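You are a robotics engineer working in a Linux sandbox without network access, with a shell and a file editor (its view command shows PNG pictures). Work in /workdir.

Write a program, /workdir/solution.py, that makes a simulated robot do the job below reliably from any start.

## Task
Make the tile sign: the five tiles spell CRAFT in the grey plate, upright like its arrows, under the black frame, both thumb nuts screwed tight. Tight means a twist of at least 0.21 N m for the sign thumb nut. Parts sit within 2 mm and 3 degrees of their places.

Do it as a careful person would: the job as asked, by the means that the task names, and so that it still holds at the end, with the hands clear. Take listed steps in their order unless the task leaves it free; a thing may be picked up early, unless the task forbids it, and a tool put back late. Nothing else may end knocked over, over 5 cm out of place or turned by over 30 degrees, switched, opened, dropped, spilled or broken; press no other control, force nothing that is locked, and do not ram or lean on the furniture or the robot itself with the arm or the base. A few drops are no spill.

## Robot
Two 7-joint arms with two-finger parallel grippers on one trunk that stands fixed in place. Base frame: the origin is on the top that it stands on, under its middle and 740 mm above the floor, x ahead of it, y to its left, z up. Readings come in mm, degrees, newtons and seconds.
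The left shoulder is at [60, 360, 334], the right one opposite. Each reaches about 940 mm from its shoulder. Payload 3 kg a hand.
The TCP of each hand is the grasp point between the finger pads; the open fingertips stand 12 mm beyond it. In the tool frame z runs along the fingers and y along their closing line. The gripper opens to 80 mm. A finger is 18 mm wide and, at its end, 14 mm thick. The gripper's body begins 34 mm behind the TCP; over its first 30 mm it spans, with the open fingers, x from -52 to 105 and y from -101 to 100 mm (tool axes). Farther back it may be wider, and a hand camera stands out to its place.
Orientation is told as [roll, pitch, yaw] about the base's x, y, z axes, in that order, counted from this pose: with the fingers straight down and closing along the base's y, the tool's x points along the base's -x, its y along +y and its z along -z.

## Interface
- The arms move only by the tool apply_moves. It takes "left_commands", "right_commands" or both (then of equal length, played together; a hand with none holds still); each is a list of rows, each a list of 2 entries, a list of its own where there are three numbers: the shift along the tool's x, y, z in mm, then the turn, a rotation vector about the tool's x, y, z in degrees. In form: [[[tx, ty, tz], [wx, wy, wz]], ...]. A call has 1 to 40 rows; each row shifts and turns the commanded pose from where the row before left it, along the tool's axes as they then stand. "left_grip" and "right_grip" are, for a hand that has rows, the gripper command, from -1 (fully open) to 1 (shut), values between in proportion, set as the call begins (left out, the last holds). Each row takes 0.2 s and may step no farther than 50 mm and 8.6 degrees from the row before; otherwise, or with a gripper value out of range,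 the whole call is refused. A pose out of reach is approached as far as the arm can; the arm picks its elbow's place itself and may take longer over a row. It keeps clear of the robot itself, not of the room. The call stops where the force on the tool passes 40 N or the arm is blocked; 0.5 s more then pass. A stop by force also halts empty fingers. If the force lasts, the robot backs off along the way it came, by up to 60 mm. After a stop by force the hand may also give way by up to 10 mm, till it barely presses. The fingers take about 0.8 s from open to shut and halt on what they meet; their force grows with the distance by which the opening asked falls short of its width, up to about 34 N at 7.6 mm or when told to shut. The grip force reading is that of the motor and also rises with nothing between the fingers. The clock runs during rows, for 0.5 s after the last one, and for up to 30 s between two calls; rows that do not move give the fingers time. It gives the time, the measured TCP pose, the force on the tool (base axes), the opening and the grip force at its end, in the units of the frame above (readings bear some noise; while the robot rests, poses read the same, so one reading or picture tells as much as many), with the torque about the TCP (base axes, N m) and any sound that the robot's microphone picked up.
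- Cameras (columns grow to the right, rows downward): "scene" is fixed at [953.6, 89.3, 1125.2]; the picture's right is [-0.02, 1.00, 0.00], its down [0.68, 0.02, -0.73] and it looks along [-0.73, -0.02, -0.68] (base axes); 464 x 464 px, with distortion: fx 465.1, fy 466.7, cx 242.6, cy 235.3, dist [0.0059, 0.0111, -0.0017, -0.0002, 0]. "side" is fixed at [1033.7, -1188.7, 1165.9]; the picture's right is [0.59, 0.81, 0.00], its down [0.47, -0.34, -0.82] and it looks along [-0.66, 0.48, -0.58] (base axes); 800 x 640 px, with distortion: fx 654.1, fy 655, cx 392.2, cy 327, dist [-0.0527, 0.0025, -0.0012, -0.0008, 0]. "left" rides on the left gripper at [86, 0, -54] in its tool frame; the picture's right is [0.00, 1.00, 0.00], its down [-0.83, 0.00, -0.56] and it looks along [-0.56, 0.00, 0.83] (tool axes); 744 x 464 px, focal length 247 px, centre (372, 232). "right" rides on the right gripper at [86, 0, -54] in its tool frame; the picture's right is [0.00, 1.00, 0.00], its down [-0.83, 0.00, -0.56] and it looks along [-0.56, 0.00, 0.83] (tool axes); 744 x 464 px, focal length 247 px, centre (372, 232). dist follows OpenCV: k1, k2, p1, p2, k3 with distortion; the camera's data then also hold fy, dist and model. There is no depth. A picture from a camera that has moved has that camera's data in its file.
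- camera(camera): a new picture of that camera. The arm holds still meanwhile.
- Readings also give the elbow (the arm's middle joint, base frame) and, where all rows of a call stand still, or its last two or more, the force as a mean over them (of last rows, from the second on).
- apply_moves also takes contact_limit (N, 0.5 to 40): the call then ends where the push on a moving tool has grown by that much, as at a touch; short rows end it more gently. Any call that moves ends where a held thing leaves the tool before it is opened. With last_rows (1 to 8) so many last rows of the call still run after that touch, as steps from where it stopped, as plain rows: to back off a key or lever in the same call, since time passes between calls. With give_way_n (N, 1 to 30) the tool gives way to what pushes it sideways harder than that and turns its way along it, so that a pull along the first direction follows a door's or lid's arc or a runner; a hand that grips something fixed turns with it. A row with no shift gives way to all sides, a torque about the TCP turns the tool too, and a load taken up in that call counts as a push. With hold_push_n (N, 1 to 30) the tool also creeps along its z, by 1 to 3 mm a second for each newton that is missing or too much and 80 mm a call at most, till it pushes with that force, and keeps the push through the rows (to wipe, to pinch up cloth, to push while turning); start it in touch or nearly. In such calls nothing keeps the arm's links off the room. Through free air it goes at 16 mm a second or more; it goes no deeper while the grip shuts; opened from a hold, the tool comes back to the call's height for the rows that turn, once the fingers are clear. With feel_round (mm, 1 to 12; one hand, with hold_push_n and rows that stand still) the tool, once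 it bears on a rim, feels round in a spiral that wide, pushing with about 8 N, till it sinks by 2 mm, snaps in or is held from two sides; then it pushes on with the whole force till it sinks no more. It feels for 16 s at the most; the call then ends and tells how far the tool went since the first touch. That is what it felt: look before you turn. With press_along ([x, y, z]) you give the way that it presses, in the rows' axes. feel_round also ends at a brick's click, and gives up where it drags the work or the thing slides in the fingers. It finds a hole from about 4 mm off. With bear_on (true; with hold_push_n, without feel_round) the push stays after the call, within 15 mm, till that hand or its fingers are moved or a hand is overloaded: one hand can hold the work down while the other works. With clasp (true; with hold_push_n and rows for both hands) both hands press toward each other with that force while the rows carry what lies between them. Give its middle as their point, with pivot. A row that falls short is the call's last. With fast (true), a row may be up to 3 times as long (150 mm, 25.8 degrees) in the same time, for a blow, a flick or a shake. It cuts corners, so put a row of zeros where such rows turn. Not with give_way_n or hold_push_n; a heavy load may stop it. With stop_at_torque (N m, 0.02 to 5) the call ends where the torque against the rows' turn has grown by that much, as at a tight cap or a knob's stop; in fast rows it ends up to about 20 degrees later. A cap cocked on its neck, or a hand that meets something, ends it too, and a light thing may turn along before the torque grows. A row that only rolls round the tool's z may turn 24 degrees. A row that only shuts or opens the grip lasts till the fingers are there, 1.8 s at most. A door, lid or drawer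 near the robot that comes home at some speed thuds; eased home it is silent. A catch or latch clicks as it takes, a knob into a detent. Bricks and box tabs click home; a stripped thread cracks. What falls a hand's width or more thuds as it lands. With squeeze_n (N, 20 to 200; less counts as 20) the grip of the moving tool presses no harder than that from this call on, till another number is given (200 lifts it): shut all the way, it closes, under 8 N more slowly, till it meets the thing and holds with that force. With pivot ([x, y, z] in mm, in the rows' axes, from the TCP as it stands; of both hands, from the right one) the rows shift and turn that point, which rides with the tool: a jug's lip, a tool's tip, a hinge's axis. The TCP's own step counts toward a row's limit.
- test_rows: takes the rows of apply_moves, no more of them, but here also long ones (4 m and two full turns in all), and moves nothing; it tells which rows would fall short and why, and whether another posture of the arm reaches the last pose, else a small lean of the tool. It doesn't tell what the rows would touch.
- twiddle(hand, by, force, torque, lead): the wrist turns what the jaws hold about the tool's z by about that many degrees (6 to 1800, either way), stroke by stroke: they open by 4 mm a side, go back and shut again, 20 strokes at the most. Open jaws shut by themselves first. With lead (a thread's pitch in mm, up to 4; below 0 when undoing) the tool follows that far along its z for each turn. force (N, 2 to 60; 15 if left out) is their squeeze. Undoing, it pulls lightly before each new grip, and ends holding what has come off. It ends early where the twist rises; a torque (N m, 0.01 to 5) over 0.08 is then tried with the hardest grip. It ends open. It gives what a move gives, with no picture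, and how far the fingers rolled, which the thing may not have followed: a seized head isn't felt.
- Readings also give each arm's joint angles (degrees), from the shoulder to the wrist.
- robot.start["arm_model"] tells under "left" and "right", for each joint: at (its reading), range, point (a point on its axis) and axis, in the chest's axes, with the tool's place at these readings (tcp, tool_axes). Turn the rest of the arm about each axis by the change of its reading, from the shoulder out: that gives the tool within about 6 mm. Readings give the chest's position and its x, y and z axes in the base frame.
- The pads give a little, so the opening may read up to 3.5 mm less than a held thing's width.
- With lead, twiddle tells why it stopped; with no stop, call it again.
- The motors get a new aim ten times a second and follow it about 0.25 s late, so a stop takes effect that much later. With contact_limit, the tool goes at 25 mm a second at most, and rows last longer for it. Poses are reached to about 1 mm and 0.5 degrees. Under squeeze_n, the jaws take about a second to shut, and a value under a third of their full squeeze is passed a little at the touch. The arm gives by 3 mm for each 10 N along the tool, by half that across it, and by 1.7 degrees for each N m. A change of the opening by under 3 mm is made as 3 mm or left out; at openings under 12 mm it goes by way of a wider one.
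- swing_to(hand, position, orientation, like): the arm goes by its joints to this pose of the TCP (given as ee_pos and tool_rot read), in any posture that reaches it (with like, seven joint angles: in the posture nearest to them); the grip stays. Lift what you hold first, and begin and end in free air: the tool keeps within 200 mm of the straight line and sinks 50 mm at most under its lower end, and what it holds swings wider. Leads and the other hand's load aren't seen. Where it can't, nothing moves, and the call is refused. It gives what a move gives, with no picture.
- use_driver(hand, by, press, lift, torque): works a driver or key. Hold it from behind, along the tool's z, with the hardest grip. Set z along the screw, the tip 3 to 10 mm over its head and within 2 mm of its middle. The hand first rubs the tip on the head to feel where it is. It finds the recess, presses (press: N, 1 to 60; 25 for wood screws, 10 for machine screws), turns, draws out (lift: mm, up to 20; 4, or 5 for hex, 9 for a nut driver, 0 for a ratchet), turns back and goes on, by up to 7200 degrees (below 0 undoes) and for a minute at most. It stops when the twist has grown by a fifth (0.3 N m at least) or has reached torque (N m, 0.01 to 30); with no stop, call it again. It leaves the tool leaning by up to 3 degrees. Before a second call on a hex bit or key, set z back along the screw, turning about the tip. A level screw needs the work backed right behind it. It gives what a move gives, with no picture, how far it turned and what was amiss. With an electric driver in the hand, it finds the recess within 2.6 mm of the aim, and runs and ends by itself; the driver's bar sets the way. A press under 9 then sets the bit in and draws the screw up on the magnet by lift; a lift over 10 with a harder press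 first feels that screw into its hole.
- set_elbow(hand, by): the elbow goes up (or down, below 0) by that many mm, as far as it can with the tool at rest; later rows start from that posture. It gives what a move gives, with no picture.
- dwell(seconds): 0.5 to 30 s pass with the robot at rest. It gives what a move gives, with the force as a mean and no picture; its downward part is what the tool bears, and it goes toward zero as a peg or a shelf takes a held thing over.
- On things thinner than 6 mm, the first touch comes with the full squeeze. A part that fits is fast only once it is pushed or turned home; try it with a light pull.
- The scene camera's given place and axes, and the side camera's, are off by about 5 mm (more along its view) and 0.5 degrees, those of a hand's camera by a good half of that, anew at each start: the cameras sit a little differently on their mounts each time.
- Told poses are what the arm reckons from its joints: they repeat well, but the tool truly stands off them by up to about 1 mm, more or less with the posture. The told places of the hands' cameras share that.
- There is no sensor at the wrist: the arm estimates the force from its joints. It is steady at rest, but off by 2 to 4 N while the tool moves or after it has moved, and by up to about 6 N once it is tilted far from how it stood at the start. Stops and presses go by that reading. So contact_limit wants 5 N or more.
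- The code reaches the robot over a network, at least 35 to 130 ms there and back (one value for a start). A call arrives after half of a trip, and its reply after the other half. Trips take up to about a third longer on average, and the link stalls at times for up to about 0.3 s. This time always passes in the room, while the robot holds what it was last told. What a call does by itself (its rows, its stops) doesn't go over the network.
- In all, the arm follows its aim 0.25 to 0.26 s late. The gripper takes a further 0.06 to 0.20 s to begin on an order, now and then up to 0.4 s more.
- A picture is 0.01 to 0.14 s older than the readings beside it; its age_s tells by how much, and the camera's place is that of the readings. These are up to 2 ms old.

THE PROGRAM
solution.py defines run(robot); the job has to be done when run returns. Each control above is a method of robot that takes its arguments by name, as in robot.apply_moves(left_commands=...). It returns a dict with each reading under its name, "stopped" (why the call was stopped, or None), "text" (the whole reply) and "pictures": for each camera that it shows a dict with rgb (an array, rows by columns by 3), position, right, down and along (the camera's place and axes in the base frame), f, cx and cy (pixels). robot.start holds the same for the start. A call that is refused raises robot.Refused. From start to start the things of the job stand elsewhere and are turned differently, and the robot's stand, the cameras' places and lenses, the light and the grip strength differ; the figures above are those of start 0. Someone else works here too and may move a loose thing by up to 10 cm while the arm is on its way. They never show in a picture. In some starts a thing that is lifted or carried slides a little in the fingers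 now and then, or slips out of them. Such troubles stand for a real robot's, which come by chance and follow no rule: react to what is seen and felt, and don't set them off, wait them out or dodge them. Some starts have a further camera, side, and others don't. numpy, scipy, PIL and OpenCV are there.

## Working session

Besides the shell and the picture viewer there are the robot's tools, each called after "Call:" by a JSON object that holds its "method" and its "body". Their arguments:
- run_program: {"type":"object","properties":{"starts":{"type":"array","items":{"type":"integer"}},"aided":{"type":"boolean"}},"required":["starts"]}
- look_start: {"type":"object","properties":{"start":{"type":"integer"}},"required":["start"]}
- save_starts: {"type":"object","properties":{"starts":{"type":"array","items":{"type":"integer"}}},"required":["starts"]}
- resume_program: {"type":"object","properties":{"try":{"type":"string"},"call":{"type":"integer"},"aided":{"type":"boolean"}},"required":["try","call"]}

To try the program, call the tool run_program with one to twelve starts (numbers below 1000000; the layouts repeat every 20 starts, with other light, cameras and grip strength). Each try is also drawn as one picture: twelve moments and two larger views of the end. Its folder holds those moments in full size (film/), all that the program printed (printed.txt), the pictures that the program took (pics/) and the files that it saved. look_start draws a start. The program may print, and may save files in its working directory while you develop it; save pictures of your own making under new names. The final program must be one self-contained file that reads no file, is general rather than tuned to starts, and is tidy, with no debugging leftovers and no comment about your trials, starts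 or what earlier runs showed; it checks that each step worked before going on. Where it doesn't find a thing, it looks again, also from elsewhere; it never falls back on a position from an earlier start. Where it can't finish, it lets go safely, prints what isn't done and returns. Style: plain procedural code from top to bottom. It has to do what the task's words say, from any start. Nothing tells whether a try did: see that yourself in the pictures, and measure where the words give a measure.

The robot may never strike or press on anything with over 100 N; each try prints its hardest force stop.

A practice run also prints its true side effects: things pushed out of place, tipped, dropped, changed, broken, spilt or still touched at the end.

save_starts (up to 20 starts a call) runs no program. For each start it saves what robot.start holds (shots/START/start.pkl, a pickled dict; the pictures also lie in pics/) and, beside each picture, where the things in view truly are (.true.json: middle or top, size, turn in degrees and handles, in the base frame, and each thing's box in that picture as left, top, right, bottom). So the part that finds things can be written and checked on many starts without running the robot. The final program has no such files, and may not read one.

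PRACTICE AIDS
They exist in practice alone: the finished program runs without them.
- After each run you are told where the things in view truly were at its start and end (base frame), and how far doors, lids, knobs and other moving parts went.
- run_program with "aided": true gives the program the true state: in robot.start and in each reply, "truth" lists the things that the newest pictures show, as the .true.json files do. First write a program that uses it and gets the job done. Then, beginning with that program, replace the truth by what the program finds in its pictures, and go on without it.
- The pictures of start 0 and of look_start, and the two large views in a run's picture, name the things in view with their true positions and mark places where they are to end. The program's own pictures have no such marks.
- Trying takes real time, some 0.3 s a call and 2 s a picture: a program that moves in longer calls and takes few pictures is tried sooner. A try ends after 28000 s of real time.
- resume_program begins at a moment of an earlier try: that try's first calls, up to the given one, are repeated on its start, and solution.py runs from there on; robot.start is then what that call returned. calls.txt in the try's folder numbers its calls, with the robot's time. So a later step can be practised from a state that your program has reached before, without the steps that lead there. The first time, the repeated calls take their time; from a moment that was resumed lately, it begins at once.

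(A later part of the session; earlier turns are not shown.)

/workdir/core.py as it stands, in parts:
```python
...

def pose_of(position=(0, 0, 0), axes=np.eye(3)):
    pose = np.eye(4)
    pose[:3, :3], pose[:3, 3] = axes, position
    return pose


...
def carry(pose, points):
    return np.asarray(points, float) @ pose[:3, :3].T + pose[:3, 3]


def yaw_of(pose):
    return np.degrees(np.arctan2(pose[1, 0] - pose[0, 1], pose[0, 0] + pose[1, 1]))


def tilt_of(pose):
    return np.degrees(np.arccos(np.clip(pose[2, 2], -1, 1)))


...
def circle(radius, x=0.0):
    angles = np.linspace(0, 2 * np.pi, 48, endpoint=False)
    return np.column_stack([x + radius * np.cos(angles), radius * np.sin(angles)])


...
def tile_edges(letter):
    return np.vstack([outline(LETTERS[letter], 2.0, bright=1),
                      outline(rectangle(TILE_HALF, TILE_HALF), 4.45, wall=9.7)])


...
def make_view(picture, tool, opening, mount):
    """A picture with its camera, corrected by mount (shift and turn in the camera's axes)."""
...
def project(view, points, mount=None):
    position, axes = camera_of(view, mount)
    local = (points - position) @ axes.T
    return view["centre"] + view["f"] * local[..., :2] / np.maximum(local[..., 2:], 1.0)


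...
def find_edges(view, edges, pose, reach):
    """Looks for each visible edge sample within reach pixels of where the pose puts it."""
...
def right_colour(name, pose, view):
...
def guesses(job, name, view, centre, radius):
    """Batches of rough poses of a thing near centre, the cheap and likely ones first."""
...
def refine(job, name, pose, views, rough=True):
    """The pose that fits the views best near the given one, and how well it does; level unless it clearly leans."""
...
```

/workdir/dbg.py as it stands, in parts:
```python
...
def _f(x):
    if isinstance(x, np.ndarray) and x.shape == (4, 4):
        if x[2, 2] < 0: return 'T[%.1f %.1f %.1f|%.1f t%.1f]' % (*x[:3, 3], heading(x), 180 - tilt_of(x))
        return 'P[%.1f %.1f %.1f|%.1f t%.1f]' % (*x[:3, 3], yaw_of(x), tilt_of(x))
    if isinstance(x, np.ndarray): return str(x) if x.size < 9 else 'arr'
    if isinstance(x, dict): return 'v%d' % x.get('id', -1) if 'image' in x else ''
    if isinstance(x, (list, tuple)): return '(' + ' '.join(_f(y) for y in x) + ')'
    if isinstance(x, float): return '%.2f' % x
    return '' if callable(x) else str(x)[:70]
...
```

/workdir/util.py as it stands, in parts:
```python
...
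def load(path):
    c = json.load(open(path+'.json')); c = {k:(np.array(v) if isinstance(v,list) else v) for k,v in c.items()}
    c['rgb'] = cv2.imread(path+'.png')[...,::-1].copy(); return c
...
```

Call:
{"method": "run_program", "body": {"starts": [8], "aided": true}}

```text
start 8: the program ran to its end; ended at 257 s after 205 calls; force stops 0; side effects: none; picture: runs/008_start8/film.png
truly, at the start (base frame, mm): sign plate middle [251.0, -74.0, 19.0], turned -96.0 degrees; purple letter tile middle [392.0, 194.0, 20.0], turned -81.0 degrees; green letter tile middle [378.0, 283.0, 20.0], turned 9.0 degrees; yellow letter tile middle [303.0, 180.0, 20.0], turned -81.0 degrees; red letter tile middle [365.0, -341.0, 20.0], turned 179.0 degrees; blue letter tile middle [363.0, -431.0, 20.0], turned -91.0 degrees; sign frame middle [408.0, -77.0, 23.0], turned -83.0 degrees; sign thumb nut middle [281.0, 295.0, 16.0], turned 49.0 degrees; sign thumb nut middle [291.0, -377.0, 16.0], turned 41.0 degrees; frame rest board middle [408.0, -77.0, 10.0], turned -83.0 degrees; right tile board middle [319.0, -385.0, 8.0], turned -91.0 degrees; left tile board middle [340.0, 231.0, 8.0], turned -81.0 degrees; first print browser page middle [363.0, -792.0, 553.0], turned to -44.0 degrees (shut -55.0, open 55.0)
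truly, at the end (base frame, mm): sign plate middle [259.0, -76.0, 19.0], turned -93.0 degrees; purple letter tile middle [252.0, -191.0, 16.0], turned -94.0 degrees; green letter tile middle [259.0, -76.0, 16.0], turned -93.0 degrees; yellow letter tile middle [262.0, -18.0, 16.0], turned -93.0 degrees; red letter tile middle [265.0, 40.0, 16.0], turned -93.0 degrees; blue letter tile middle [255.0, -134.0, 16.0], turned -93.0 degrees; sign frame middle [408.0, -77.0, 23.0], turned -83.0 degrees; sign thumb nut middle [281.0, 295.0, 16.0], turned 49.0 degrees; sign thumb nut middle [291.0, -377.0, 16.0], turned 41.0 degrees; frame rest board middle [408.0, -77.0, 10.0], turned -83.0 degrees; right tile board middle [319.0, -385.0, 8.0], turned -91.0 degrees; first print browser page middle [363.0, -792.0, 553.0], turned to -44.0 degrees (shut -55.0, open 55.0); left tile board middle [340.0, 231.0, 8.0], turned -81.0 degrees
truly, parts that move: first print browser page turns from -55 (shut) to 55 (open) degrees: -44 at the start, -44 to -44 on the way, -44 at the end
                                                          
                                                                                                                                                                                                        
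                                                                                                                                                                                                        
                                                                                                                                                                                                        
                                                                                                                                                                                                        
                                                                                                                                                                                                        
                                                                                                                                                                                                        
                                                                                                                                                                                                        
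                                                                                                                                                                                                        
                                                                                                                                                                                                        
                                                                                                                                                                                                        
                                                                                                                                                                                                        
                                                                                                                                                                                                        
END CRAFT {} 205 calls 320 s
```

```bash
cd /workdir && cut -c1-200 runs/008_start8/printed.txt | grep -v '^ *$' | head -150
```

```text
>survey  (plate frame C R A F T first nut second nut)
 #1 6s l swing T[460.5 300.2 299.9|-179.9 t0.1] w80.0 q [   8  -23    0  147    0   55 -171] E [ 14 367 657] F [1.8, -0.7, -0.3] 
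 spot  plate v2 (390 300 11.00) 300 = None 
 spot  frame v2 (390 300 22) 300 = None 
 spot  C v2 (390 300 22) 300 = None 
 spot  R v2 (390 300 22) 300 = P[305.2 183.1 26.3|-81.5 t0.0] 
 spot  A v2 (390 300 22) 300 = P[379.4 286.6 24.2|9.2 t0.0] 
 spot  F v2 (390 300 22) 300 = None 
 spot  T v2 (390 300 22) 300 = P[393.2 196.5 23.4|-80.6 t0.0] 
 spot  first nut v2 (390 300 22) 300 = P[281.1 298.6 20.0|-0.0 t0.0] 
 spot  second nut v2 (390 300 22) 300 = None 
 #3 14s r swing T[460.6 -300.3 300.3|-179.9 t0.2] w80.0 q [   8  -23    0  148    0   55 -172] E [  14 -366  657] F [0.7, -0.4, -0.1] 
 spot  plate v4 (390 -300 11.00) 300 = P[253.0 -74.0 12.9|-95.7 t0.2] 
 spot  frame v4 (390 -300 22) 300 = P[409.9 -77.1 28.5|96.9 t0.0] 
 spot  C v4 (390 -300 22) 300 = P[366.2 -341.1 25.0|179.1 t0.0] 
 spot  F v4 (390 -300 22) 300 = P[364.2 -431.8 24.8|-91.2 t0.0] 
 spot  second nut v4 (390 -300 22) 300 = P[290.8 -378.1 21.0|-0.0 t0.0] 
survey  = True 
>calibrate  left
 #5 22s r swing T[429.9 -389.6 540.0|-0.1 t0.2] w80.0 q [ -4 -32   0 119   0  92  -4] E [ -37 -353  646] F [0.4, -0.7, -0.6] 
 #6 28s l swing T[252.6 -73.8 134.7|-5.9 t0.1] w80.0 q [ 59   8   7 142  -2  30  61] E [117 248 635] F [1.0, -1.4, 1.5] 
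 spot  plate v7 [253.01 -74.04  12.92] 40 = P[250.4 -78.5 14.2|-95.8 t0.1] 
 #8 33s l swing T[246.2 -143.6 134.6|174.2 t0.1] w80.0 q [  64   16    5  130   -2   34 -114] E [125 206 615] F [2.1, -2.3, -1.0] 
 spot  plate v9 [253.01 -74.04  12.92] 40 = P[255.4 -70.8 13.8|-95.8 t0.1] 
 #10 36s l swing T[252.9 -74.4 135.4|-95.6 t0.3] w80.0 q [ 63   8   3 143  -1  29 -29] E [113 246 636] F [1.5, -1.2, 0.5] 
 spot  plate v11 [253.01 -74.04  12.92] 40 = P[248.9 -72.1 14.4|-95.8 t0.1] 
 #12 42s l swing T[245.8 -144.2 134.6|84.3 t0.2] w80.0 q [  33   20   36  129  -20   36 -192] E [177 226 608] F [1.0, -0.8, 0.1] 
 spot  plate v13 [253.01 -74.04  12.92] 40 = P[257.2 -77.1 13.6|-95.8 t0.1] 
 fit calibrate (v7 v9 v11 v13) P[252.8 -74.7 11.0|-95.5 t0.0] 0.95 661
calibrate  = True (array([ 3.79, -0.47,  3.59,  0.11, -0.15,  0.26]), 'P[252.8 -74.7 11.0|-95.5 t0.0]')
>calibrate  right
 #14 47s l swing T[429.7 390.2 540.0|0.2 t0.3] w80.0 q [ -5 -32   0 119   0  93  -5] E [-36 351 646] F [0.0, -0.9, -0.1] 
 #15 50s r swing T[252.8 -75.2 134.9|-5.3 t0.2] w80.0 q [ 55 -10   1 166   0  24  61] E [  73 -338  660] F [0.4, -0.1, -0.6] 
 spot  plate v16 [252.81 -74.72  11.  ] 40 = P[249.7 -74.7 13.9|-95.6 t0.2] 
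 #17 55s r swing T[259.6 -4.8 135.2|174.3 t0.2] w80.0 q [  62   -1   -2  155   -1   26 -113] E [  98 -293  651] F [0.0, -0.4, -0.8] 
 spot  plate v18 [252.81 -74.72  11.  ] 40 = None 
 #19 58s r swing T[253.1 -74.9 134.5|-95.5 t0.3] w80.0 q [  87  -12  -36  166  -16   25 -198] E [ 108 -362  657] F [0.2, -0.3, -0.7] 
 spot  plate v20 [252.81 -74.72  11.  ] 40 = P[251.5 -72.9 13.9|-95.7 t0.1] 
 #21 63s r swing T[259.4 -4.6 135.4|84.4 t0.2] w80.0 q [ 64  -1  -3 155   0  26 -24] E [  98 -293  651] F [0.6, -2.0, -0.2] 
 spot  plate v22 [252.81 -74.72  11.  ] 40 = P[251.7 -76.3 14.2|-95.6 t0.1] 
 fit calibrate (v16 v20 v22) P[251.5 -74.6 11.0|-95.7 t0.0] 0.99 426
calibrate  = True (array([ 0.19, -0.64,  3.34,  0.12,  0.01, -0.12]), 'P[251.5 -74.6 11.0|-95.7 t0.0]')
>bring  C  
 >pick_up  C
  choose_grasp  C = (right T[0.0 0.0 4.0|180.0 t0.0] True) 
  #24 65s r apply T[259.5 -4.7 135.3|84.4 t0.2] w66.0 q [ 64  -1  -3 155   0  26 -24] E [  98 -293  651] F [0.6, -2.0, -0.2] 
  #25 68s r swing T[366.1 -341.3 134.5|-0.8 t0.2] w66.0 q [-30 -20  42 172  31  27 -17] E [  43 -286  652] F [1.0, -0.6, 0.4] 
  #27 70s r apply T[366.2 -341.1 65.8|-0.9 t0.0] w66.0 q [-47   4  43 171 -24   7  21] E [ 158 -382  645] F [0.5, -0.8, -1.0] 
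  spot  C v28 [ 366.23 -341.07   25.01] 25 = P[366.2 -340.8 24.2|178.5 t0.0] 
  #30 72s r apply T[366.4 -341.0 42.6|-1.4 t0.1] w66.0 q [-29  12  19 166 -53   5  43] E [ 195 -405  628] F [-0.2, 0.8, 0.4] 
  #31 73s r apply T[365.9 -341.0 28.3|-1.4 t0.0] w66.0 q [-22  16  10 163 -63   3  52] E [ 217 -408  616] F [1.2, -0.8, 1.2] 
  #32 74s r apply T[365.9 -341.2 28.3|-1.4 t0.0] w53.4 q [-22  16  10 163 -63   3  52] E [ 217 -408  617] F [1.2, -0.7, 1.3] 
 pick_up  = (right True) 
 >lay_tile  right
  #34 79s r apply T[263.3 40.8 76.2|84.4 t0.2] w53.4 q [  2  27  54 143 -50  29  14] E [ 246 -287  593] F [0.5, -1.5, -1.9] 
   fit see_in_hand (v35) P[263.8 39.8 72.8|-95.3 t0.3] 0.88 42
  see_in_hand  right v35 = True T[-1.0 -0.6 3.4|179.7 t0.4]
  see_plate  v35 = True P[251.7 -74.5 10.8|-95.7 t0.0]
  #36 80s r apply T[263.1 41.7 44.1|83.7 t0.6] w53.4 q [  9  32  46 141 -57  26  20] E [ 264 -270  573] F [0.4, -1.4, -0.3] 
   #37 81s r apply T[263.3 41.6 37.6|83.7 t0.6] w53.4 q [ 10  33  44 140 -58  26  20] E [ 267 -266  568] F [0.1, -1.3, 0.6] 
  lower_onto  right T[262.7 42.0 24.2|84.0 t0.4] (13) 8 = (13.36 None) 
   fit see_in_hand (v38) P[263.7 41.0 34.3|-96.2 t0.2] 0.87 42
  see_in_hand  right v38 = True T[-0.5 -0.5 3.3|179.9 t0.4]
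  fit lay_tile (v38) P[251.5 -74.2 11.1|-95.7 t0.0] 0.80 30
   #39 82s r apply T[262.1 41.8 32.5|84.3 t0.6] w53.4 q [ 11  33  43 140 -59  26  21] E [ 270 -263  565] F [-0.2, -0.6, -0.7] 
   #40 83s r apply T[262.5 42.4 24.5|84.3 t0.6] w53.4 q [ 12  34  42 139 -61  25  22] E [ 274 -259  559] F [-0.1, 0.6, -0.9] 
  lower_onto  right T[262.7 41.7 24.5|84.2 t0.4] (7 -1) 10 = (0.02 None) 
  #41 84s r apply T[262.5 42.3 24.4|84.3 t0.6] w65.3 q [ 12  34  41 139 -61  25  22] E [ 274 -258  559] F [-0.1, 0.1, -0.4] 
  #42 86s r apply T[263.1 41.8 66.0|84.3 t0.6] w65.3 q [  5  28  50 143 -52  27  15] E [ 250 -280  587] F [2.1, -0.9, -0.8] 
 lay_tile  = True 
  spot  C v43 [262.92  41.85  21.16] 20 = P[262.9 41.2 20.8|-95.8 t0.0] 
  see_plate  v43 = True P[251.6 -74.3 11.0|-95.8 t0.0]
 check_tile  right C = True 
bring  = True 
>bring  R  
 >pick_up  R
  choose_grasp  R = (right T[0.0 0.0 4.0|180.0 t0.0] True) 
  #45 87s r apply T[263.1 41.9 66.4|84.3 t0.6] w65.3 q [  5  28  50 143 -51  27  15] E [ 250 -280  588] F [1.8, -0.7, -0.1] 
  #46 88s r apply T[262.3 41.6 135.9|84.3 t0.7] w65.3 q [-14  19  73 146 -35  33   4] E [ 201 -315  625] F [0.5, -0.8, -0.8] 
  #47 91s r swing T[305.0 183.6 135.5|98.6 t0.0] w65.3 q [ 66  24  -1 117   0  39 -33] E [ 142 -174  590] F [0.4, -2.1, 0.5] 
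  #49 92s r apply T[305.2 182.9 66.0|98.5 t0.0] w65.3 q [ 66  32   0 117   0  31 -33] E [ 158 -144  558] F [1.6, -1.3, -0.5] 
  spot  R v50 [305.23 183.1   26.34] 25 = P[304.1 179.6 24.5|-80.7 t0.0] 
  #52 94s r apply T[304.2 179.6 42.3|99.4 t0.0] w65.3 q [ 65  35   0 117   0  29 -33] E [ 163 -135  547] F [0.7, 0.1, -0.5] 
  #53 95s r apply T[304.2 179.4 28.6|99.4 t0.0] w65.3 q [ 65  36   0 116   0  27 -33] E [ 166 -129  539] F [1.0, -1.3, -0.7] 
  #54 97s r apply T[304.2 179.3 28.5|99.4 t0.0] w53.4 q [ 65  36   0 116   0  27 -33] E [ 166 -129  539] F [1.2, -1.2, -0.6] 
 pick_up  = (right True) 
 >lay_tile  right
  #56 100s r apply T[257.3 -17.0 75.9|84.5 t0.3] w53.4 q [ 64   9  -3 156   2  14 -26] E [ 122 -245  633] F [0.5, 0.7, -2.4] 
   fit see_in_hand (v57) P[257.9 -16.6 71.7|-95.6 t0.4] 0.98 30
  see_in_hand  right v57 = True T[0.4 -0.5 4.2|-179.9 t0.5]
  see_plate  v57 = True P[251.6 -74.5 10.9|-95.7 t0.0]
  #58 101s r apply T[257.3 -16.5 44.9|84.5 t0.4] w53.4 q [ 62  15  -1 155   4   9 -28] E [ 138 -217  617] F [0.7, -1.2, -2.5] 
   #59 102s r apply T[257.1 -16.9 37.9|84.5 t0.4] w53.4 q [ 62  17  -1 155   4   8 -28] E [ 142 -211  613] F [1.2, -0.6, -0.6] 
  lower_onto  right T[256.9 -17.1 25.1|84.4 t0.5] (13) 8 = (12.79 None) 
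   fit see_in_hand (v60) P[257.5 -16.4 33.7|-95.6 t0.1] 0.85 27
  see_in_hand  right v60 = True T[0.5 -0.4 4.2|-179.9 t0.2]
  fit lay_tile (v60) P[251.7 -74.4 11.1|-95.7 t0.0] 0.88 34
   #61 103s r apply T[256.7 -17.2 31.9|84.5 t0.4] w53.4 q [ 61  18   0 155   4   7 -28] E [ 145 -206  609] F [-0.1, -0.9, 0.4] 
   #62 104s r apply T[256.6 -17.3 24.9|84.5 t0.4] w53.4 q [ 61  20   0 154   4   6 -28] E [ 148 -200  604] F [-2.1, -2.5, 1.4] STOP stopped in row 3 (right hand): the force on the tool changed by as m
  lower_onto  right T[257.0 -17.2 25.2|84.4 t0.2] (7 -1) 10 = (-0.32 stopped in row 3 (right hand): the force on the tool changed by as muc) 
  #63 105s r apply T[256.6 -17.4 24.8|84.5 t0.4] w65.3 q [ 61  20   0 154   4   6 -28] E [ 148 -200  604] F [-1.8, -2.7, 0.9] 
  #64 106s r apply T[256.7 -17.8 65.9|84.5 t0.4] w65.3 q [ 62  11  -2 156   3  13 -27] E [ 128 -237  629] F [1.0, 0.1, -2.0] 
 lay_tile  = True 
  spot  R v65 [257.05 -16.79  20.74] 20 = P[257.3 -16.6 20.3|-95.6 t0.0] 
  see_plate  v65 = True P[251.6 -74.4 10.9|-95.8 t0.0]
 check_tile  right R = True 
bring  = True 
>bring  A  
 >pick_up  A
   #66 108s r apply T[256.9 -17.1 135.1|84.5 t0.4] w65.3 q [ 62  -3  -2 157   1  25 -25] E [  94 -302  654] F [-1.5, -0.3, -1.4] 
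   #67 110s r swing T[429.8 -390.9 540.3|0.2 t0.2] w65.3 q [ -4 -32  -1 119   0  93  -5] E [ -37 -355  646] F [1.2, 0.0, 0.8] 
  choose_grasp  A = (left T[0.0 0.0 4.0|-0.0 t0.0] True) 
  #69 112s l apply T[429.9 389.9 539.7|0.1 t0.2] w66.0 q [ -5 -32   0 119   0  93  -5] E [-36 351 646] F [0.5, -0.6, -0.9] 
  #70 114s l swing T[379.4 286.3 134.9|9.1 t0.1] w66.0 q [ 13 -13   0 169   0  24  22] E [ 69 358 660] F [1.7, -1.3, 0.3] 
  #72 115s l apply T[378.9 286.8 66.3|9.4 t0.2] w66.0 q [ 12   4   0 168  -1   8  23] E [164 337 643] F [0.3, -1.3, 0.5] 
  spot  A v73 [379.36 286.59  24.23] 25 = P[379.1 282.6 24.2|9.4 t0.0] 
  #75 117s l apply T[378.7 282.6 41.6|9.4 t0.2] w66.0 q [ 13  11   0 166  -2   3  25] E [197 328 629] F [1.3, -1.1, 0.1] 
  #76 119s l apply T[379.3 282.7 28.6|9.5 t0.1] w66.0 q [ 14  14  -1 166  -2   0  25] E [214 323 620] F [0.8, -0.8, -0.8] 
  #77 120s l apply T[379.2 282.8 28.2|9.4 t0.2] w53.4 q [ 14  14  -1 166  -2   0  25] E [215 323 619] F [0.7, -1.4, -0.4] 
 pick_up  = (left True) 
 >lay_tile  left
  #79 124s l apply T[251.6 -74.7 76.1|-95.7 t0.1] w53.4 q [ 36  20  27 141 -23  23 -13] E [181 227 607] F [0.7, -1.5, -0.9] 
   fit see_in_hand (v80) P[252.4 -74.4 72.6|-95.4 t0.1] 0.92 24
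  see_in_hand  left v80 = True T[0.4 -0.8 3.5|-0.3 t0.3]
  see_plate  v80 = True P[252.9 -74.7 11.0|-95.4 t0.0]
  #81 126s l apply T[252.4 -74.5 45.1|-95.6 t0.2] w53.4 q [ 39  25  22 140 -28  19  -9] E [196 208 589] F [0.5, -0.1, -1.2] 
   #82 127s l apply T[252.2 -74.8 38.0|-95.6 t0.2] w53.4 q [ 40  26  21 139 -29  19  -8] E [199 204 585] F [-0.1, -2.1, -0.5] 
  lower_onto  left T[252.1 -75.0 24.5|-95.8 t0.3] (13) 8 = (13.49 None) 
   fit see_in_hand (v83) P[253.0 -73.9 35.1|-95.1 t0.2] 0.92 24
  see_in_hand  left v83 = True T[0.9 -0.7 2.9|-0.5 t0.4]
  fit lay_tile (v83) P[252.8 -74.7 11.1|-95.5 t0.0] 0.93 28
   #84 128s l apply T[252.8 -75.7 31.6|-96.1 t0.2] w53.4 q [ 41  27  20 139 -30  18  -8] E [202 199 581] F [0.5, -0.8, -1.5] 
   #85 129s l apply T[251.8 -75.5 27.4|-96.0 t0.2] w53.4 q [ 42  28  20 138 -31  18  -7] E [203 197 578] F [-1.3, -0.1, 0.0] STOP stopped in row 3 (left hand): the force on the tool changed by as much
  lower_onto  left T[252.0 -75.5 24.0|-96.0 t0.4] (7 -1) 10 = (3.40 stopped in row 3 (left hand): the force on the tool changed by as much) 
  #86 130s l apply T[251.8 -75.6 27.4|-96.0 t0.2] w65.3 q [ 42  28  20 138 -31  18  -7] E [203 197 578] F [-1.0, -0.9, -0.3] 
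  #87 131s l apply T[252.2 -74.9 66.4|-96.0 t0.2] w65.3 q [ 37  21  26 141 -25  22 -12] E [186 221 601] F [0.1, -0.3, -1.3] 
 lay_tile  = True 
  spot  A v88 [252.56 -74.65  24.45] 20 = P[252.3 -75.7 19.2|-95.2 t0.0] 
  see_plate  v88 = True P[252.7 -74.6 10.9|-95.5 t0.0]
 check_tile  left A = True 
bring  = True 
>bring  F  
 >pick_up  F
   #89 133s l apply T[251.9 -74.8 134.6|-96.0 t0.2] w65.3 q [ 30  10  35 142 -12  30 -22] E [142 259 633] F [1.6, -1.5, -1.8] 
   #90 136s l swing T[430.7 388.8 540.0|-0.2 t0.1] w65.3 q [ -4 -32  -1 119   0  93  -4] E [-36 355 646] F [-0.6, -2.2, -1.0] 
  choose_grasp  F = (right T[0.0 0.0 4.0|180.0 t0.0] True) 
  #92 137s r apply T[430.0 -390.5 539.9|0.3 t0.1] w65.3 q [ -4 -32  -1 119   0  93  -5] E [ -36 -355  646] F [0.9, -0.2, 0.4] 
  #93 140s r swing T[363.8 -431.4 134.4|89.0 t0.1] w65.3 q [ -12  -16   -1  172   -1   23 -102] E [  55 -360  661] F [0.2, -1.9, -0.7] 
  #95 141s r apply T[364.1 -431.8 65.8|89.0 t0.0] w65.3 q [ -12    3   -1  170    0    6 -103] E [ 157 -382  645] F [0.2, -1.6, -0.2] 
  spot  F v96 [ 364.23 -431.81   24.8 ] 25 = P[363.5 -430.2 24.5|-91.4 t0.0] 
```

View /workdir/runs/008_start8/film.png

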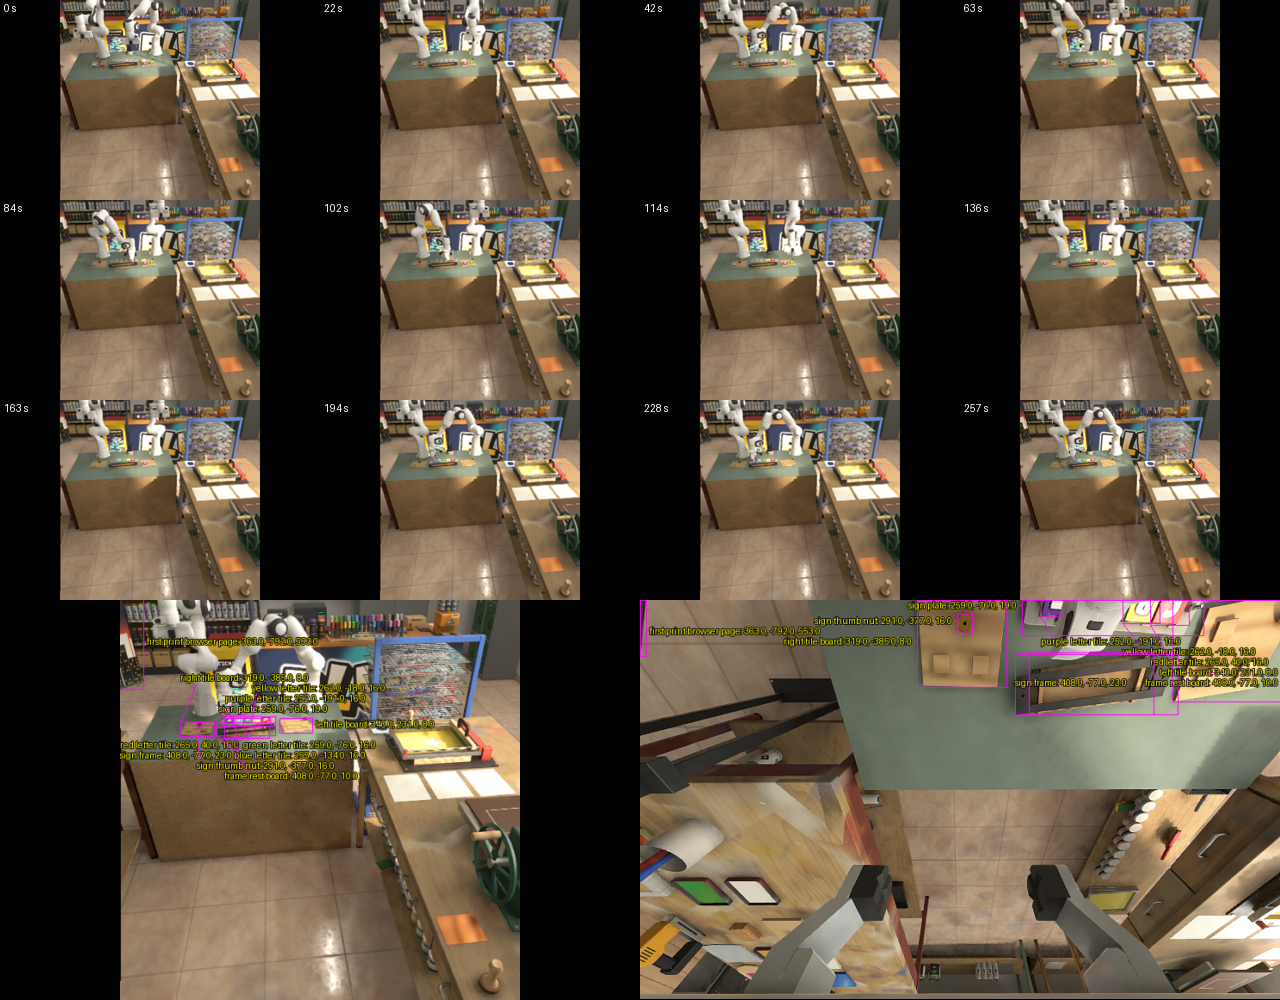

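```bash
cd /workdir && grep -v '^ *$' runs/008_start8/printed.txt | sed 's/ E \[[^]]*\]//' | cut -c1-190 | tail -n +151
```

```text
  #98 143s r apply T[362.9 -430.3 42.3|88.5 t0.1] w65.3 q [ -12   10    0  170    2    1 -103] F [-0.4, -0.5, -0.1] 
  #99 145s r apply T[363.5 -430.6 28.2|88.4 t0.1] w65.3 q [ -13   14    0  168    1   -2 -102] F [-1.2, 1.6, -0.9] 
  #100 146s r apply T[363.5 -430.5 28.0|88.4 t0.1] w53.4 q [ -13   14    0  168    1   -2 -102] F [-1.0, 1.8, -0.4] 
 pick_up  = (right True) 
 >lay_tile  right
  #101 147s r apply T[362.6 -430.3 134.3|88.4 t0.0] w53.4 q [ -12  -16   -2  172   -1   24 -101] F [0.8, -0.6, -1.7] 
  #102 150s r swing T[247.3 -132.9 134.9|84.6 t0.1] w53.4 q [ -2 -36  70 170  59  41 -73] F [3.3, -1.4, 0.1] 
  #104 151s r apply T[247.0 -132.6 75.7|84.4 t0.0] w53.4 q [-29 -17  97 169  62  19 -76] F [1.3, -0.7, -1.1] 
   fit see_in_hand (v105) P[247.4 -132.8 72.6|-95.3 t0.3] 0.83 35
  see_in_hand  right v105 = True T[-0.1 -0.4 3.1|179.7 t0.3]
  see_plate  v105 = True P[251.5 -74.3 10.9|-95.7 t0.0]
  #106 153s r apply T[245.4 -131.9 44.1|83.9 t0.5] w53.4 q [-53 -21 125 164  79  17 -88] F [1.1, -1.2, 0.4] 
   #107 154s r apply T[245.0 -131.3 37.2|83.9 t0.5] w53.4 q [-55 -23 128 163  83  18 -91] F [1.0, -0.6, -0.5] 
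  lower_onto  right T[245.2 -131.8 24.0|84.0 t0.3] (13) 8 = (13.24 None) 
   fit see_in_hand (v108) P[245.8 -132.2 34.2|-96.1 t0.2] 0.83 33
  see_in_hand  right v108 = True T[-0.8 -0.9 3.0|180.0 t0.3]
  fit lay_tile (v108) P[251.9 -74.2 11.3|-95.7 t0.0] 0.87 37
   #109 155s r apply T[245.1 -131.1 31.6|84.4 t0.5] w53.4 q [-56 -25 129 162  86  19 -94] F [1.0, -0.8, -0.4] 
   #110 156s r apply T[245.1 -131.6 24.2|84.4 t0.5] w53.4 q [-59 -26 132 161  89  19 -97] F [-0.5, -0.3, 0.6] STOP stopped in row 3 (right hand): the force on the tool changed by as much as 
  lower_onto  right T[245.3 -131.1 24.3|84.2 t0.3] (7 -1) 10 = (-0.10 stopped in row 3 (right hand): the force on the tool changed by as muc) 
  #111 157s r apply T[245.1 -131.6 24.2|84.4 t0.5] w65.3 q [-59 -26 132 161  89  19 -97] F [-0.4, -0.1, 0.4] 
  #112 158s r apply T[244.6 -131.8 65.7|84.4 t0.4] w65.3 q [-41 -14 110 168  62  14 -76] F [0.9, -1.3, -2.3] 
 lay_tile  = True 
  spot  F v113 [ 245.93 -132.45   21.21] 20 = P[245.9 -131.6 20.4|-95.5 t0.0] 
  see_plate  v113 = True P[252.0 -74.2 10.8|-95.7 t0.0]
 check_tile  right F = True 
bring  = True 
>bring  T  
 >pick_up  T
   #114 160s r apply T[245.6 -131.2 134.8|84.4 t0.4] w65.3 q [  0 -34  67 171  56  38 -70] F [0.0, -0.3, -1.8] 
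   #115 163s r swing T[430.0 -389.4 539.6|-0.1 t0.1] w65.3 q [ -4 -32   0 119   0  93  -4] F [2.4, 0.1, -1.4] 
  choose_grasp  T = (left T[0.0 0.0 4.0|-0.0 t0.0] True) 
  #117 165s l apply T[430.5 389.3 539.8|-0.2 t0.1] w65.3 q [ -4 -32  -1 119   0  93  -4] F [0.8, 0.4, -0.5] 
  #118 167s l swing T[393.3 196.7 134.7|-80.5 t0.2] w65.3 q [ 19  -6   7 162   1  24 -55] F [0.7, -2.2, -0.3] 
  #120 168s l apply T[393.0 196.2 66.1|-80.5 t0.2] w65.3 q [ 19   9   6 160  -6  11 -50] F [0.6, -1.2, 0.4] 
  spot  T v121 [393.19 196.52  23.36] 25 = None 
  spot  T v121 [393.19 196.52  23.36] 130 = None 
  #122 172s l apply T[392.9 196.5 135.2|-80.5 t0.1] w65.3 q [ 18  -6   9 162   2  25 -56] F [-0.1, -1.7, -0.4] 
  #123 174s l swing T[393.5 196.5 199.9|-80.4 t0.2] w65.3 q [ 23 -18   3 160   1  38 -55] F [2.4, -2.1, -1.6] 
  spot  T v124 [393.19 196.52  23.36] 150 = P[393.5 193.0 23.1|-80.4 t0.0] 
  #126 177s l apply T[393.4 192.6 40.8|-80.5 t0.2] w65.3 q [ 24  14   2 159  -5   7 -50] F [1.1, -0.1, 1.5] 
  #127 178s l apply T[393.7 192.9 27.4|-80.5 t0.2] w65.3 q [ 24  17   1 158  -6   5 -49] F [0.5, -1.6, -0.9] 
  #128 180s l apply T[393.6 192.9 27.4|-80.5 t0.2] w53.4 q [ 24  17   1 158  -6   5 -49] F [0.6, -1.9, -0.8] 
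 pick_up  = (left True) 
 >lay_tile  left
  #130 184s l apply T[239.8 -189.4 76.3|-95.8 t0.4] w53.4 q [ 59  29  13 120 -12  32 -16] F [1.7, -0.8, -0.3] 
   fit see_in_hand (v131) P[240.5 -188.0 73.6|-95.3 t0.7] 0.94 30
  see_in_hand  left v131 = True T[1.4 -0.5 2.7|-0.5 t0.6]
  see_plate  v131 = True P[252.6 -74.3 10.9|-95.5 t0.0]
  #132 185s l apply T[240.6 -191.0 43.3|-95.8 t0.6] w53.4 q [ 59  34  12 119 -13  29 -15] F [-0.2, -2.5, -0.5] 
   #133 186s l apply T[240.8 -190.7 37.0|-95.8 t0.6] w53.4 q [ 59  35  12 119 -13  28 -15] F [0.1, -1.1, -0.8] 
  lower_onto  left T[240.9 -191.2 23.6|-96.0 t0.6] (13) 8 = (13.40 None) 
   fit see_in_hand (v134) P[241.4 -189.2 34.3|-95.4 t0.2] 0.74 32
   fit see_in_hand (v134) P[241.4 -189.2 34.3|-95.4 t0.2] 0.74 32
   fit see_in_hand (v134) P[243.1 -161.1 34.8|-96.1 t36.6] 0.12 6
   fit see_in_hand (v134) P[248.9 -160.9 35.5|-95.3 t36.8] 0.08 4
   fit see_in_hand (v134) P[236.5 -213.8 35.7|-97.4 t37.9] 0.12 5
  see_in_hand  left v134 = True T[1.5 -0.4 2.7|-0.4 t0.7]
  fit lay_tile (v134) P[252.6 -74.4 10.9|-95.4 t0.0] 0.77 8
   #135 187s l apply T[240.6 -191.3 30.7|-95.8 t0.6] w53.4 q [ 60  36  11 118 -14  28 -15] F [0.3, -0.9, -0.2] 
   #136 189s l apply T[240.7 -191.6 23.5|-95.8 t0.4] w53.4 q [ 60  37  11 118 -14  27 -14] F [0.2, -2.1, 0.3] 
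  lower_onto  left T[241.0 -191.3 23.7|-95.9 t0.7] (7 -1) 10 = (-0.18 None) 
  #137 190s l apply T[240.9 -191.7 23.7|-95.8 t0.6] w65.1 q [ 60  37  11 118 -14  27 -15] F [-0.6, -0.8, 1.9] 
  #138 191s l apply T[241.6 -191.6 66.5|-95.8 t0.9] w65.3 q [ 58  31  13 119 -12  31 -16] F [0.2, -1.1, -0.8] 
 lay_tile  = True 
  spot  T v139 [ 241.3  -190.15   20.77] 20 = P[246.2 -192.7 19.2|-94.4 t0.0] 
   spot  plate v139 [252.6  -74.31  10.93] 130 = None 
  see_plate  v139 = False P[252.6 -74.3 10.9|-95.5 t0.0]
 check_tile  left T = False 
 >pick_up  T
  choose_grasp  T = (left T[0.0 0.0 4.0|-0.0 t0.0] True) 
  #141 193s l apply T[241.6 -191.8 66.4|-95.8 t0.9] w65.3 q [ 58  31  13 119 -12  31 -16] F [0.1, -1.1, -0.8] 
  #143 194s l apply T[245.9 -192.1 66.2|-94.6 t0.2] w65.3 q [ 58  31  12 120 -13  30 -15] F [0.9, -1.3, -0.4] 
  spot  T v144 [ 246.18 -192.66   19.17] 25 = P[246.1 -192.5 19.2|-94.5 t0.0] 
  #146 196s l apply T[246.3 -191.9 37.8|-94.5 t0.2] w65.3 q [ 59  35  11 118 -14  28 -14] F [1.3, -1.7, -0.9] 
  #147 198s l apply T[245.7 -192.0 23.6|-94.6 t0.2] w65.3 q [ 60  37  11 118 -14  26 -13] F [0.5, -0.8, 0.1] 
  #148 199s l apply T[245.8 -192.0 23.7|-94.6 t0.2] w53.4 q [ 60  37  11 118 -14  26 -13] F [0.4, -0.5, 1.1] 
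 pick_up  = (left True) 
 >lay_tile  left
  #150 201s l apply T[241.2 -188.6 75.8|-95.6 t0.1] w53.4 q [ 59  29  12 121 -11  31 -16] F [0.1, -1.8, -1.4] 
   fit see_in_hand (v151) P[241.7 -188.1 72.7|-95.6 t0.3] 0.88 29
  see_in_hand  left v151 = True T[0.6 -0.5 3.1|-0.0 t0.3]
   spot  plate v151 [252.6  -74.31  10.93] 130 = P[255.9 -75.7 10.9|-94.4 t0.1] 
  see_plate  v151 = True P[255.9 -75.7 10.9|-94.4 t0.0]
  #152 203s l apply T[246.9 -191.4 43.2|-94.7 t0.4] w53.4 q [ 60  34  10 119 -13  28 -14] F [-0.1, -0.7, 0.0] 
   #153 204s l apply T[246.8 -191.2 36.8|-94.7 t0.5] w53.4 q [ 61  35  10 118 -13  28 -14] F [0.7, -0.7, 0.0] 
  lower_onto  left T[246.4 -191.9 23.9|-94.4 t0.3] (13) 8 = (12.86 None) 
   fit see_in_hand (v154) P[247.5 -190.3 33.9|-94.3 t0.6] 0.93 32
  see_in_hand  left v154 = True T[0.9 -0.6 2.9|-0.4 t0.3]
  fit lay_tile (v154) P[255.9 -75.4 10.8|-94.4 t0.0] 0.75 8
   #155 206s l apply T[245.7 -192.3 30.2|-94.7 t0.3] w53.4 q [ 60  36  10 118 -13  27 -14] F [1.1, -1.5, -1.2] 
   #156 207s l apply T[246.4 -191.9 23.7|-94.6 t0.2] w53.4 q [ 60  37  10 118 -13  26 -14] F [0.3, -1.4, 1.2] 
  lower_onto  left T[246.4 -191.9 23.7|-94.8 t0.3] (7 -1) 10 = (-0.04 None) 
  #157 208s l apply T[246.4 -191.9 23.3|-94.6 t0.2] w65.3 q [ 60  37  10 118 -13  26 -14] F [-1.0, -1.6, 1.7] 
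  #158 209s l apply T[245.9 -190.9 65.9|-94.6 t0.2] w65.3 q [ 59  31  12 120 -12  30 -15] F [1.6, -1.4, -1.0] 
 lay_tile  = True 
  spot  T v159 [ 247.03 -191.01   20.79] 20 = None 
 check_tile  left T = False 
 >pick_up  T
  choose_grasp  T = (left T[0.0 0.0 4.0|-0.0 t0.0] True) 
  #161 210s l apply T[246.0 -191.2 65.9|-94.6 t0.2] w65.3 q [ 59  31  12 120 -12  30 -15] F [1.7, -1.4, -0.9] 
  #163 212s l apply T[246.6 -190.6 66.0|-94.2 t0.2] w65.3 q [ 59  31  12 119 -12  31 -15] F [0.9, 0.4, -0.4] 
  spot  T v164 [ 247.03 -191.01   20.79] 25 = None 
  spot  T v164 [ 247.03 -191.01   20.79] 130 = None 
  #165 216s l apply T[247.3 -190.5 134.7|-94.2 t0.2] w65.3 q [ 57  23  14 120  -9  38 -17] F [0.7, -2.1, 0.1] 
  #166 217s l swing T[246.9 -191.1 200.3|-94.1 t0.2] w65.3 q [ 70  15   2 119   0  46 -23] F [1.2, -1.2, 0.5] 
  spot  T v167 [ 247.03 -191.01   20.79] 150 = P[248.7 -192.9 18.1|-93.9 t0.0] 
  #169 220s l apply T[248.9 -193.4 36.1|-94.1 t0.1] w65.3 q [ 69  35   2 118  -3  27 -21] F [0.6, -0.1, -0.2] 
  #170 221s l apply T[248.9 -193.1 23.4|-94.1 t0.0] w65.1 q [ 69  36   2 118  -3  26 -21] F [0.5, 0.6, 4.0] 
  #171 223s l apply T[248.9 -193.3 23.4|-94.2 t0.1] w53.4 q [ 69  36   2 118  -3  26 -21] F [0.5, -2.3, 3.4] 
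 pick_up  = (left True) 
 >lay_tile  left
  #173 225s l apply T[246.8 -191.6 75.8|-94.7 t0.1] w53.4 q [ 70  29   1 120  -1  31 -22] F [-0.4, -2.2, -2.0] 
   fit see_in_hand (v174) P[247.5 -189.9 73.1|-94.1 t0.2] 0.91 29
  see_in_hand  left v174 = True T[1.8 -0.6 2.7|-0.6 t0.2]
  see_plate  v174 = True P[257.9 -75.9 11.3|-93.9 t0.0]
  #175 226s l apply T[249.2 -193.4 43.6|-94.7 t0.1] w53.4 q [ 70  34   2 118  -2  28 -22] F [0.9, -1.2, 0.2] 
   #176 227s l apply T[249.2 -193.3 36.7|-94.7 t0.1] w53.4 q [ 70  35   2 118  -2  27 -22] F [1.4, -1.0, -1.6] 
  lower_onto  left T[249.3 -193.3 24.0|-94.5 t0.2] (13) 8 = (12.74 None) 
   fit see_in_hand (v177) P[249.9 -191.8 33.9|-94.0 t0.3] 0.78 30
   fit see_in_hand (v177) P[249.9 -191.8 33.9|-94.0 t0.3] 0.78 30
   fit see_in_hand (v177) P[253.5 -160.9 37.9|-93.8 t43.5] 0.50 26
   fit see_in_hand (v177) P[242.5 -217.8 34.0|-93.3 t37.4] 0.14 7
   fit see_in_hand (v177) P[242.5 -217.5 34.2|-93.3 t37.4] 0.16 8
  see_in_hand  left v177 = True T[1.5 -0.5 2.8|-0.7 t0.3]
  fit lay_tile (v177) P[257.6 -75.9 10.8|-93.9 t0.0] 0.75 7
   #178 228s l apply T[249.1 -193.4 30.6|-94.7 t0.1] w53.4 q [ 70  36   2 118  -2  26 -22] F [0.3, -1.9, 0.5] 
   #179 230s l apply T[249.3 -193.2 23.3|-94.6 t0.3] w53.4 q [ 69  36   2 118  -2  26 -22] F [-0.7, -1.1, 2.5] 
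  lower_onto  left T[249.2 -193.1 23.6|-94.6 t0.3] (7 -1) 10 = (-0.32 None) 
  #180 230s l apply T[249.0 -193.3 23.2|-94.5 t0.1] w65.1 q [ 69  36   2 118  -2  26 -22] F [-1.1, -0.9, 3.1] 
  #181 232s l apply T[250.0 -192.8 66.0|-94.6 t0.3] w65.3 q [ 69  31   2 119  -2  30 -22] F [1.1, 0.3, -1.5] 
 lay_tile  = True 
  spot  T v182 [ 249.95 -191.74   20.5 ] 20 = None 
 check_tile  left T = False 
 >pick_up  T
  choose_grasp  T = (left T[0.0 0.0 4.0|-0.0 t0.0] True) 
  #184 233s l apply T[249.8 -192.9 65.8|-94.6 t0.3] w65.3 q [ 69  31   2 119  -2  30 -22] F [1.1, 0.3, -1.5] 
  #186 235s l apply T[249.8 -191.7 65.9|-94.1 t0.4] w65.3 q [ 69  31   2 120  -2  30 -22] F [-0.4, -0.9, -1.5] 
  spot  T v187 [ 249.95 -191.74   20.5 ] 25 = None 
  spot  T v187 [ 249.95 -191.74   20.5 ] 130 = None 
  #188 239s l apply T[249.7 -191.2 135.1|-94.1 t0.4] w65.3 q [ 68  22   3 120  -2  37 -22] F [0.8, -0.7, -1.7] 
  #189 240s l swing T[249.5 -191.7 199.9|-94.1 t0.4] w65.3 q [ 67  15   4 119  -2  45 -22] F [-0.1, -1.8, -0.6] 
  spot  T v190 [ 249.95 -191.74   20.5 ] 150 = P[253.7 -193.7 18.3|-93.4 t0.0] 
  #192 245s l apply T[253.7 -193.9 36.9|-93.6 t0.2] w65.3 q [ 69  35   2 118  -3  27 -21] F [-0.5, -0.7, -0.3] 
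  #193 246s l apply T[253.4 -194.1 23.3|-93.6 t0.1] w65.3 q [ 69  37   2 117  -3  26 -21] F [-0.7, 0.1, 4.3] 
  #194 248s l apply T[253.6 -194.5 23.3|-93.6 t0.0] w53.4 q [ 69  37   2 117  -3  26 -21] F [-0.4, -1.6, 3.3] 
 pick_up  = (left True) 
 >lay_tile  left
  #196 250s l apply T[249.7 -192.2 76.2|-94.1 t0.1] w53.4 q [ 70  29   1 120  -1  31 -22] F [1.1, -1.2, -0.8] 
   fit see_in_hand (v197) P[250.3 -190.1 73.5|-93.2 t0.3] 0.91 29
  see_in_hand  left v197 = True T[2.1 -0.5 2.7|-0.9 t0.3]
  see_plate  v197 = True P[260.1 -76.1 10.9|-93.1 t0.0]
  #198 251s l apply T[252.9 -194.2 43.5|-94.1 t0.1] w53.4 q [ 69  34   1 118  -2  28 -22] F [0.1, -0.5, -0.4] 
   #199 252s l apply T[252.6 -194.0 37.0|-94.1 t0.1] w53.4 q [ 69  35   2 118  -2  27 -22] F [0.7, -0.9, -1.3] 
  lower_onto  left T[253.4 -194.1 23.6|-93.9 t0.3] (13) 8 = (13.36 None) 
   fit see_in_hand (v200) P[253.5 -191.4 34.5|-93.0 t0.4] 0.88 28
  see_in_hand  left v200 = True T[2.7 -0.7 2.5|-1.1 t0.4]
  fit lay_tile (v200) P[260.2 -75.7 11.1|-93.0 t0.0] 0.85 8
   #201 253s l apply T[252.9 -194.7 29.9|-94.1 t0.1] w53.4 q [ 69  36   2 117  -2  27 -22] F [1.7, -1.5, -0.8] 
   #202 255s l apply T[253.4 -194.5 26.2|-94.0 t0.2] w53.4 q [ 69  36   1 117  -2  26 -22] F [0.6, -1.1, -0.1] STOP stopped in row 3 (left hand): the force on the tool changed by as much as 
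  lower_onto  left T[253.2 -194.2 23.5|-94.1 t0.4] (7 -1) 10 = (2.67 stopped in row 3 (left hand): the force on the tool changed by as much) 
  #203 256s l apply T[253.5 -194.6 26.2|-94.1 t0.4] w65.3 q [ 69  36   2 117  -2  27 -22] F [0.0, -1.2, 0.8] 
  #204 257s l apply T[253.5 -193.5 66.4|-94.0 t0.3] w65.3 q [ 68  31   2 119  -2  30 -22] F [1.1, -1.8, -0.1] 
 lay_tile  = True 
  spot  T v205 [ 254.28 -191.85   23.73] 20 = P[253.9 -193.3 19.3|-93.3 t0.0] 
  see_plate  v205 = True P[260.1 -76.2 10.9|-93.0 t0.0]
 check_tile  left T = True 
bring  = True 
CRAFT
END CRAFT {} 205 calls 320 s
```

```bash
cd /workdir && cat > dv.py <<'E'
import pickle,cv2,numpy as np,sys,os
exec(open('/workdir/core.py').read())
np.set_printoptions(suppress=True,precision=2,linewidth=200)
def lv(run,n):
    import glob
    d=pickle.load(open(glob.glob(f'/workdir/runs/{run:03d}_*/v{n:03d}.pkl')[0] if not isinstance(run,str) else f'/workdir/runs/{run}/v{n:03d}.pkl','rb'))
    im=cv2.imdecode(d['jpg'],1).astype(np.float32)
    pic={'rgb':im,'position':d['told'][0],'right':d['told'][1][0],'down':d['told'][1][1],'along':d['told'][1][2],'f':d['f'],'cx':d['centre'][0]+.5,'cy':d['centre'][1]+.5}
    v=make_view(pic,d['tool'],d['opening'],d['mount']); v['image']=im; v['id']=n
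    return v,d
def draw(v,items=(),s=2,box=None,label=None):
    im=np.clip(v['image'],0,255).astype(np.uint8)
    x0,y0,x1,y1=box or (0,0,im.shape[1],im.shape[0])
    im=cv2.resize(im[y0:y1,x0:x1],None,fx=s,fy=s,interpolation=cv2.INTER_CUBIC)
    for edges,pose in items:
        rows,hits,normals,found,sure,off=find_edges(v,edges,pose,3)
        px=project(v,carry(pose,rows[:,:3]))
        for p,f,su,o in zip(px,found,sure,off):
            c=(0,255,0) if f and abs(o)<0.9 else (255,0,0)
            if not su: c=(0,120,255) if c[0]==0 else (255,160,0)
            cv2.circle(im,tuple(int(round(t)) for t in ((p-(x0,y0)+.5)*s-.5)),1,c,-1)
    cv2.putText(im,label or 'v%d'%v['id'],(4,16),0,0.6,(255,255,0),2)
    return im
def save(ims,out,cols=2):
    ims=list(ims)
    while len(ims)%cols: ims.append(ims[0]*0)
    cv2.imwrite('/workdir/v/'+out,np.vstack([np.hstack(ims[i:i+cols]) for i in range(0,len(ims),cols)])[...,::-1])
def P(x):
    if x is None: return None
    return '[%.1f %.1f %.1f|%.1f t%.1f]' % (*x[:3, 3], yaw_of(x), tilt_of(x))
E
cat > t2.py <<'E'
from dv import *
ims=[]
for n in (121,159,182,205):
    v,d=lv(8,n); job=d['job']
    c=job['where']['T'][:3,3]
    best=None
    for b in guesses(job,'T',v,c,25):
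        for g in b:
            p,s=refine(job,'T',g,[v]); print(n,P(g),P(p),s,right_colour('T',p,v))
            if best is None or s>best[0]: best=(s,p)
        break
    ims.append(draw(v,[(tile_edges('T'),best[1])],3,(260,130,480,330)))
save(ims,'a.png')
E
python3 t2.py
```

```text
121 [393.2 192.9 23.4|-80.0 t0.0] [393.3 193.2 24.1|-80.4 t0.0] 0.7777777777777778 True
121 [404.0 195.3 23.4|-170.0 t0.0] [403.3 194.9 23.1|-168.2 t0.0] 0.3333333333333333 True
121 [392.0 202.5 23.4|100.0 t0.0] [391.6 203.7 24.3|99.5 t0.0] 0.0 True
121 [383.6 191.7 23.4|100.0 t0.0] [383.9 192.7 24.6|99.9 t0.0] 0.37037037037037035 True
159 [249.4 -192.2 20.8|-90.0 t0.0] [248.8 -193.0 19.6|-94.2 t0.0] 0.7962962962962963 True
159 [239.8 -188.6 20.8|80.0 t0.0] [239.8 -188.1 20.9|85.5 t5.0] 0.4423076923076923 True
159 [259.0 -192.2 20.8|180.0 t0.0] [259.2 -193.9 18.4|178.7 t0.0] 0.0 True
159 [249.4 -181.4 20.8|0.0 t0.0] [249.7 -181.7 20.5|-3.6 t0.0] 0.37037037037037035 True
182 [253.5 -192.9 20.5|-90.0 t0.0] [253.8 -193.3 19.7|-93.1 t0.0] 0.7592592592592593 True
182 [243.9 -190.5 20.5|90.0 t0.0] [244.1 -190.0 22.1|87.0 t0.0] 0.0 True
182 [264.3 -192.9 20.5|180.0 t0.0] [263.8 -195.1 17.9|177.8 t0.0] 0.3333333333333333 True
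182 [243.9 -174.9 20.5|90.0 t0.0] [246.5 -174.5 22.1|86.1 t9.1] 0.3148148148148148 False
205 [254.3 -189.5 23.7|-90.0 t0.0] [253.9 -193.3 19.3|-93.3 t0.0] 0.8461538461538461 True
205 [244.7 -187.1 23.7|90.0 t0.0] [245.7 -184.8 25.5|86.9 t0.0] 0.28846153846153844 True
205 [263.9 -189.5 23.7|180.0 t0.0] [264.1 -193.3 19.4|179.0 t0.0] 0.3269230769230769 True
205 [263.9 -207.5 23.7|90.0 t0.0] [264.4 -209.1 22.8|87.2 t0.0] 0.0 False
```

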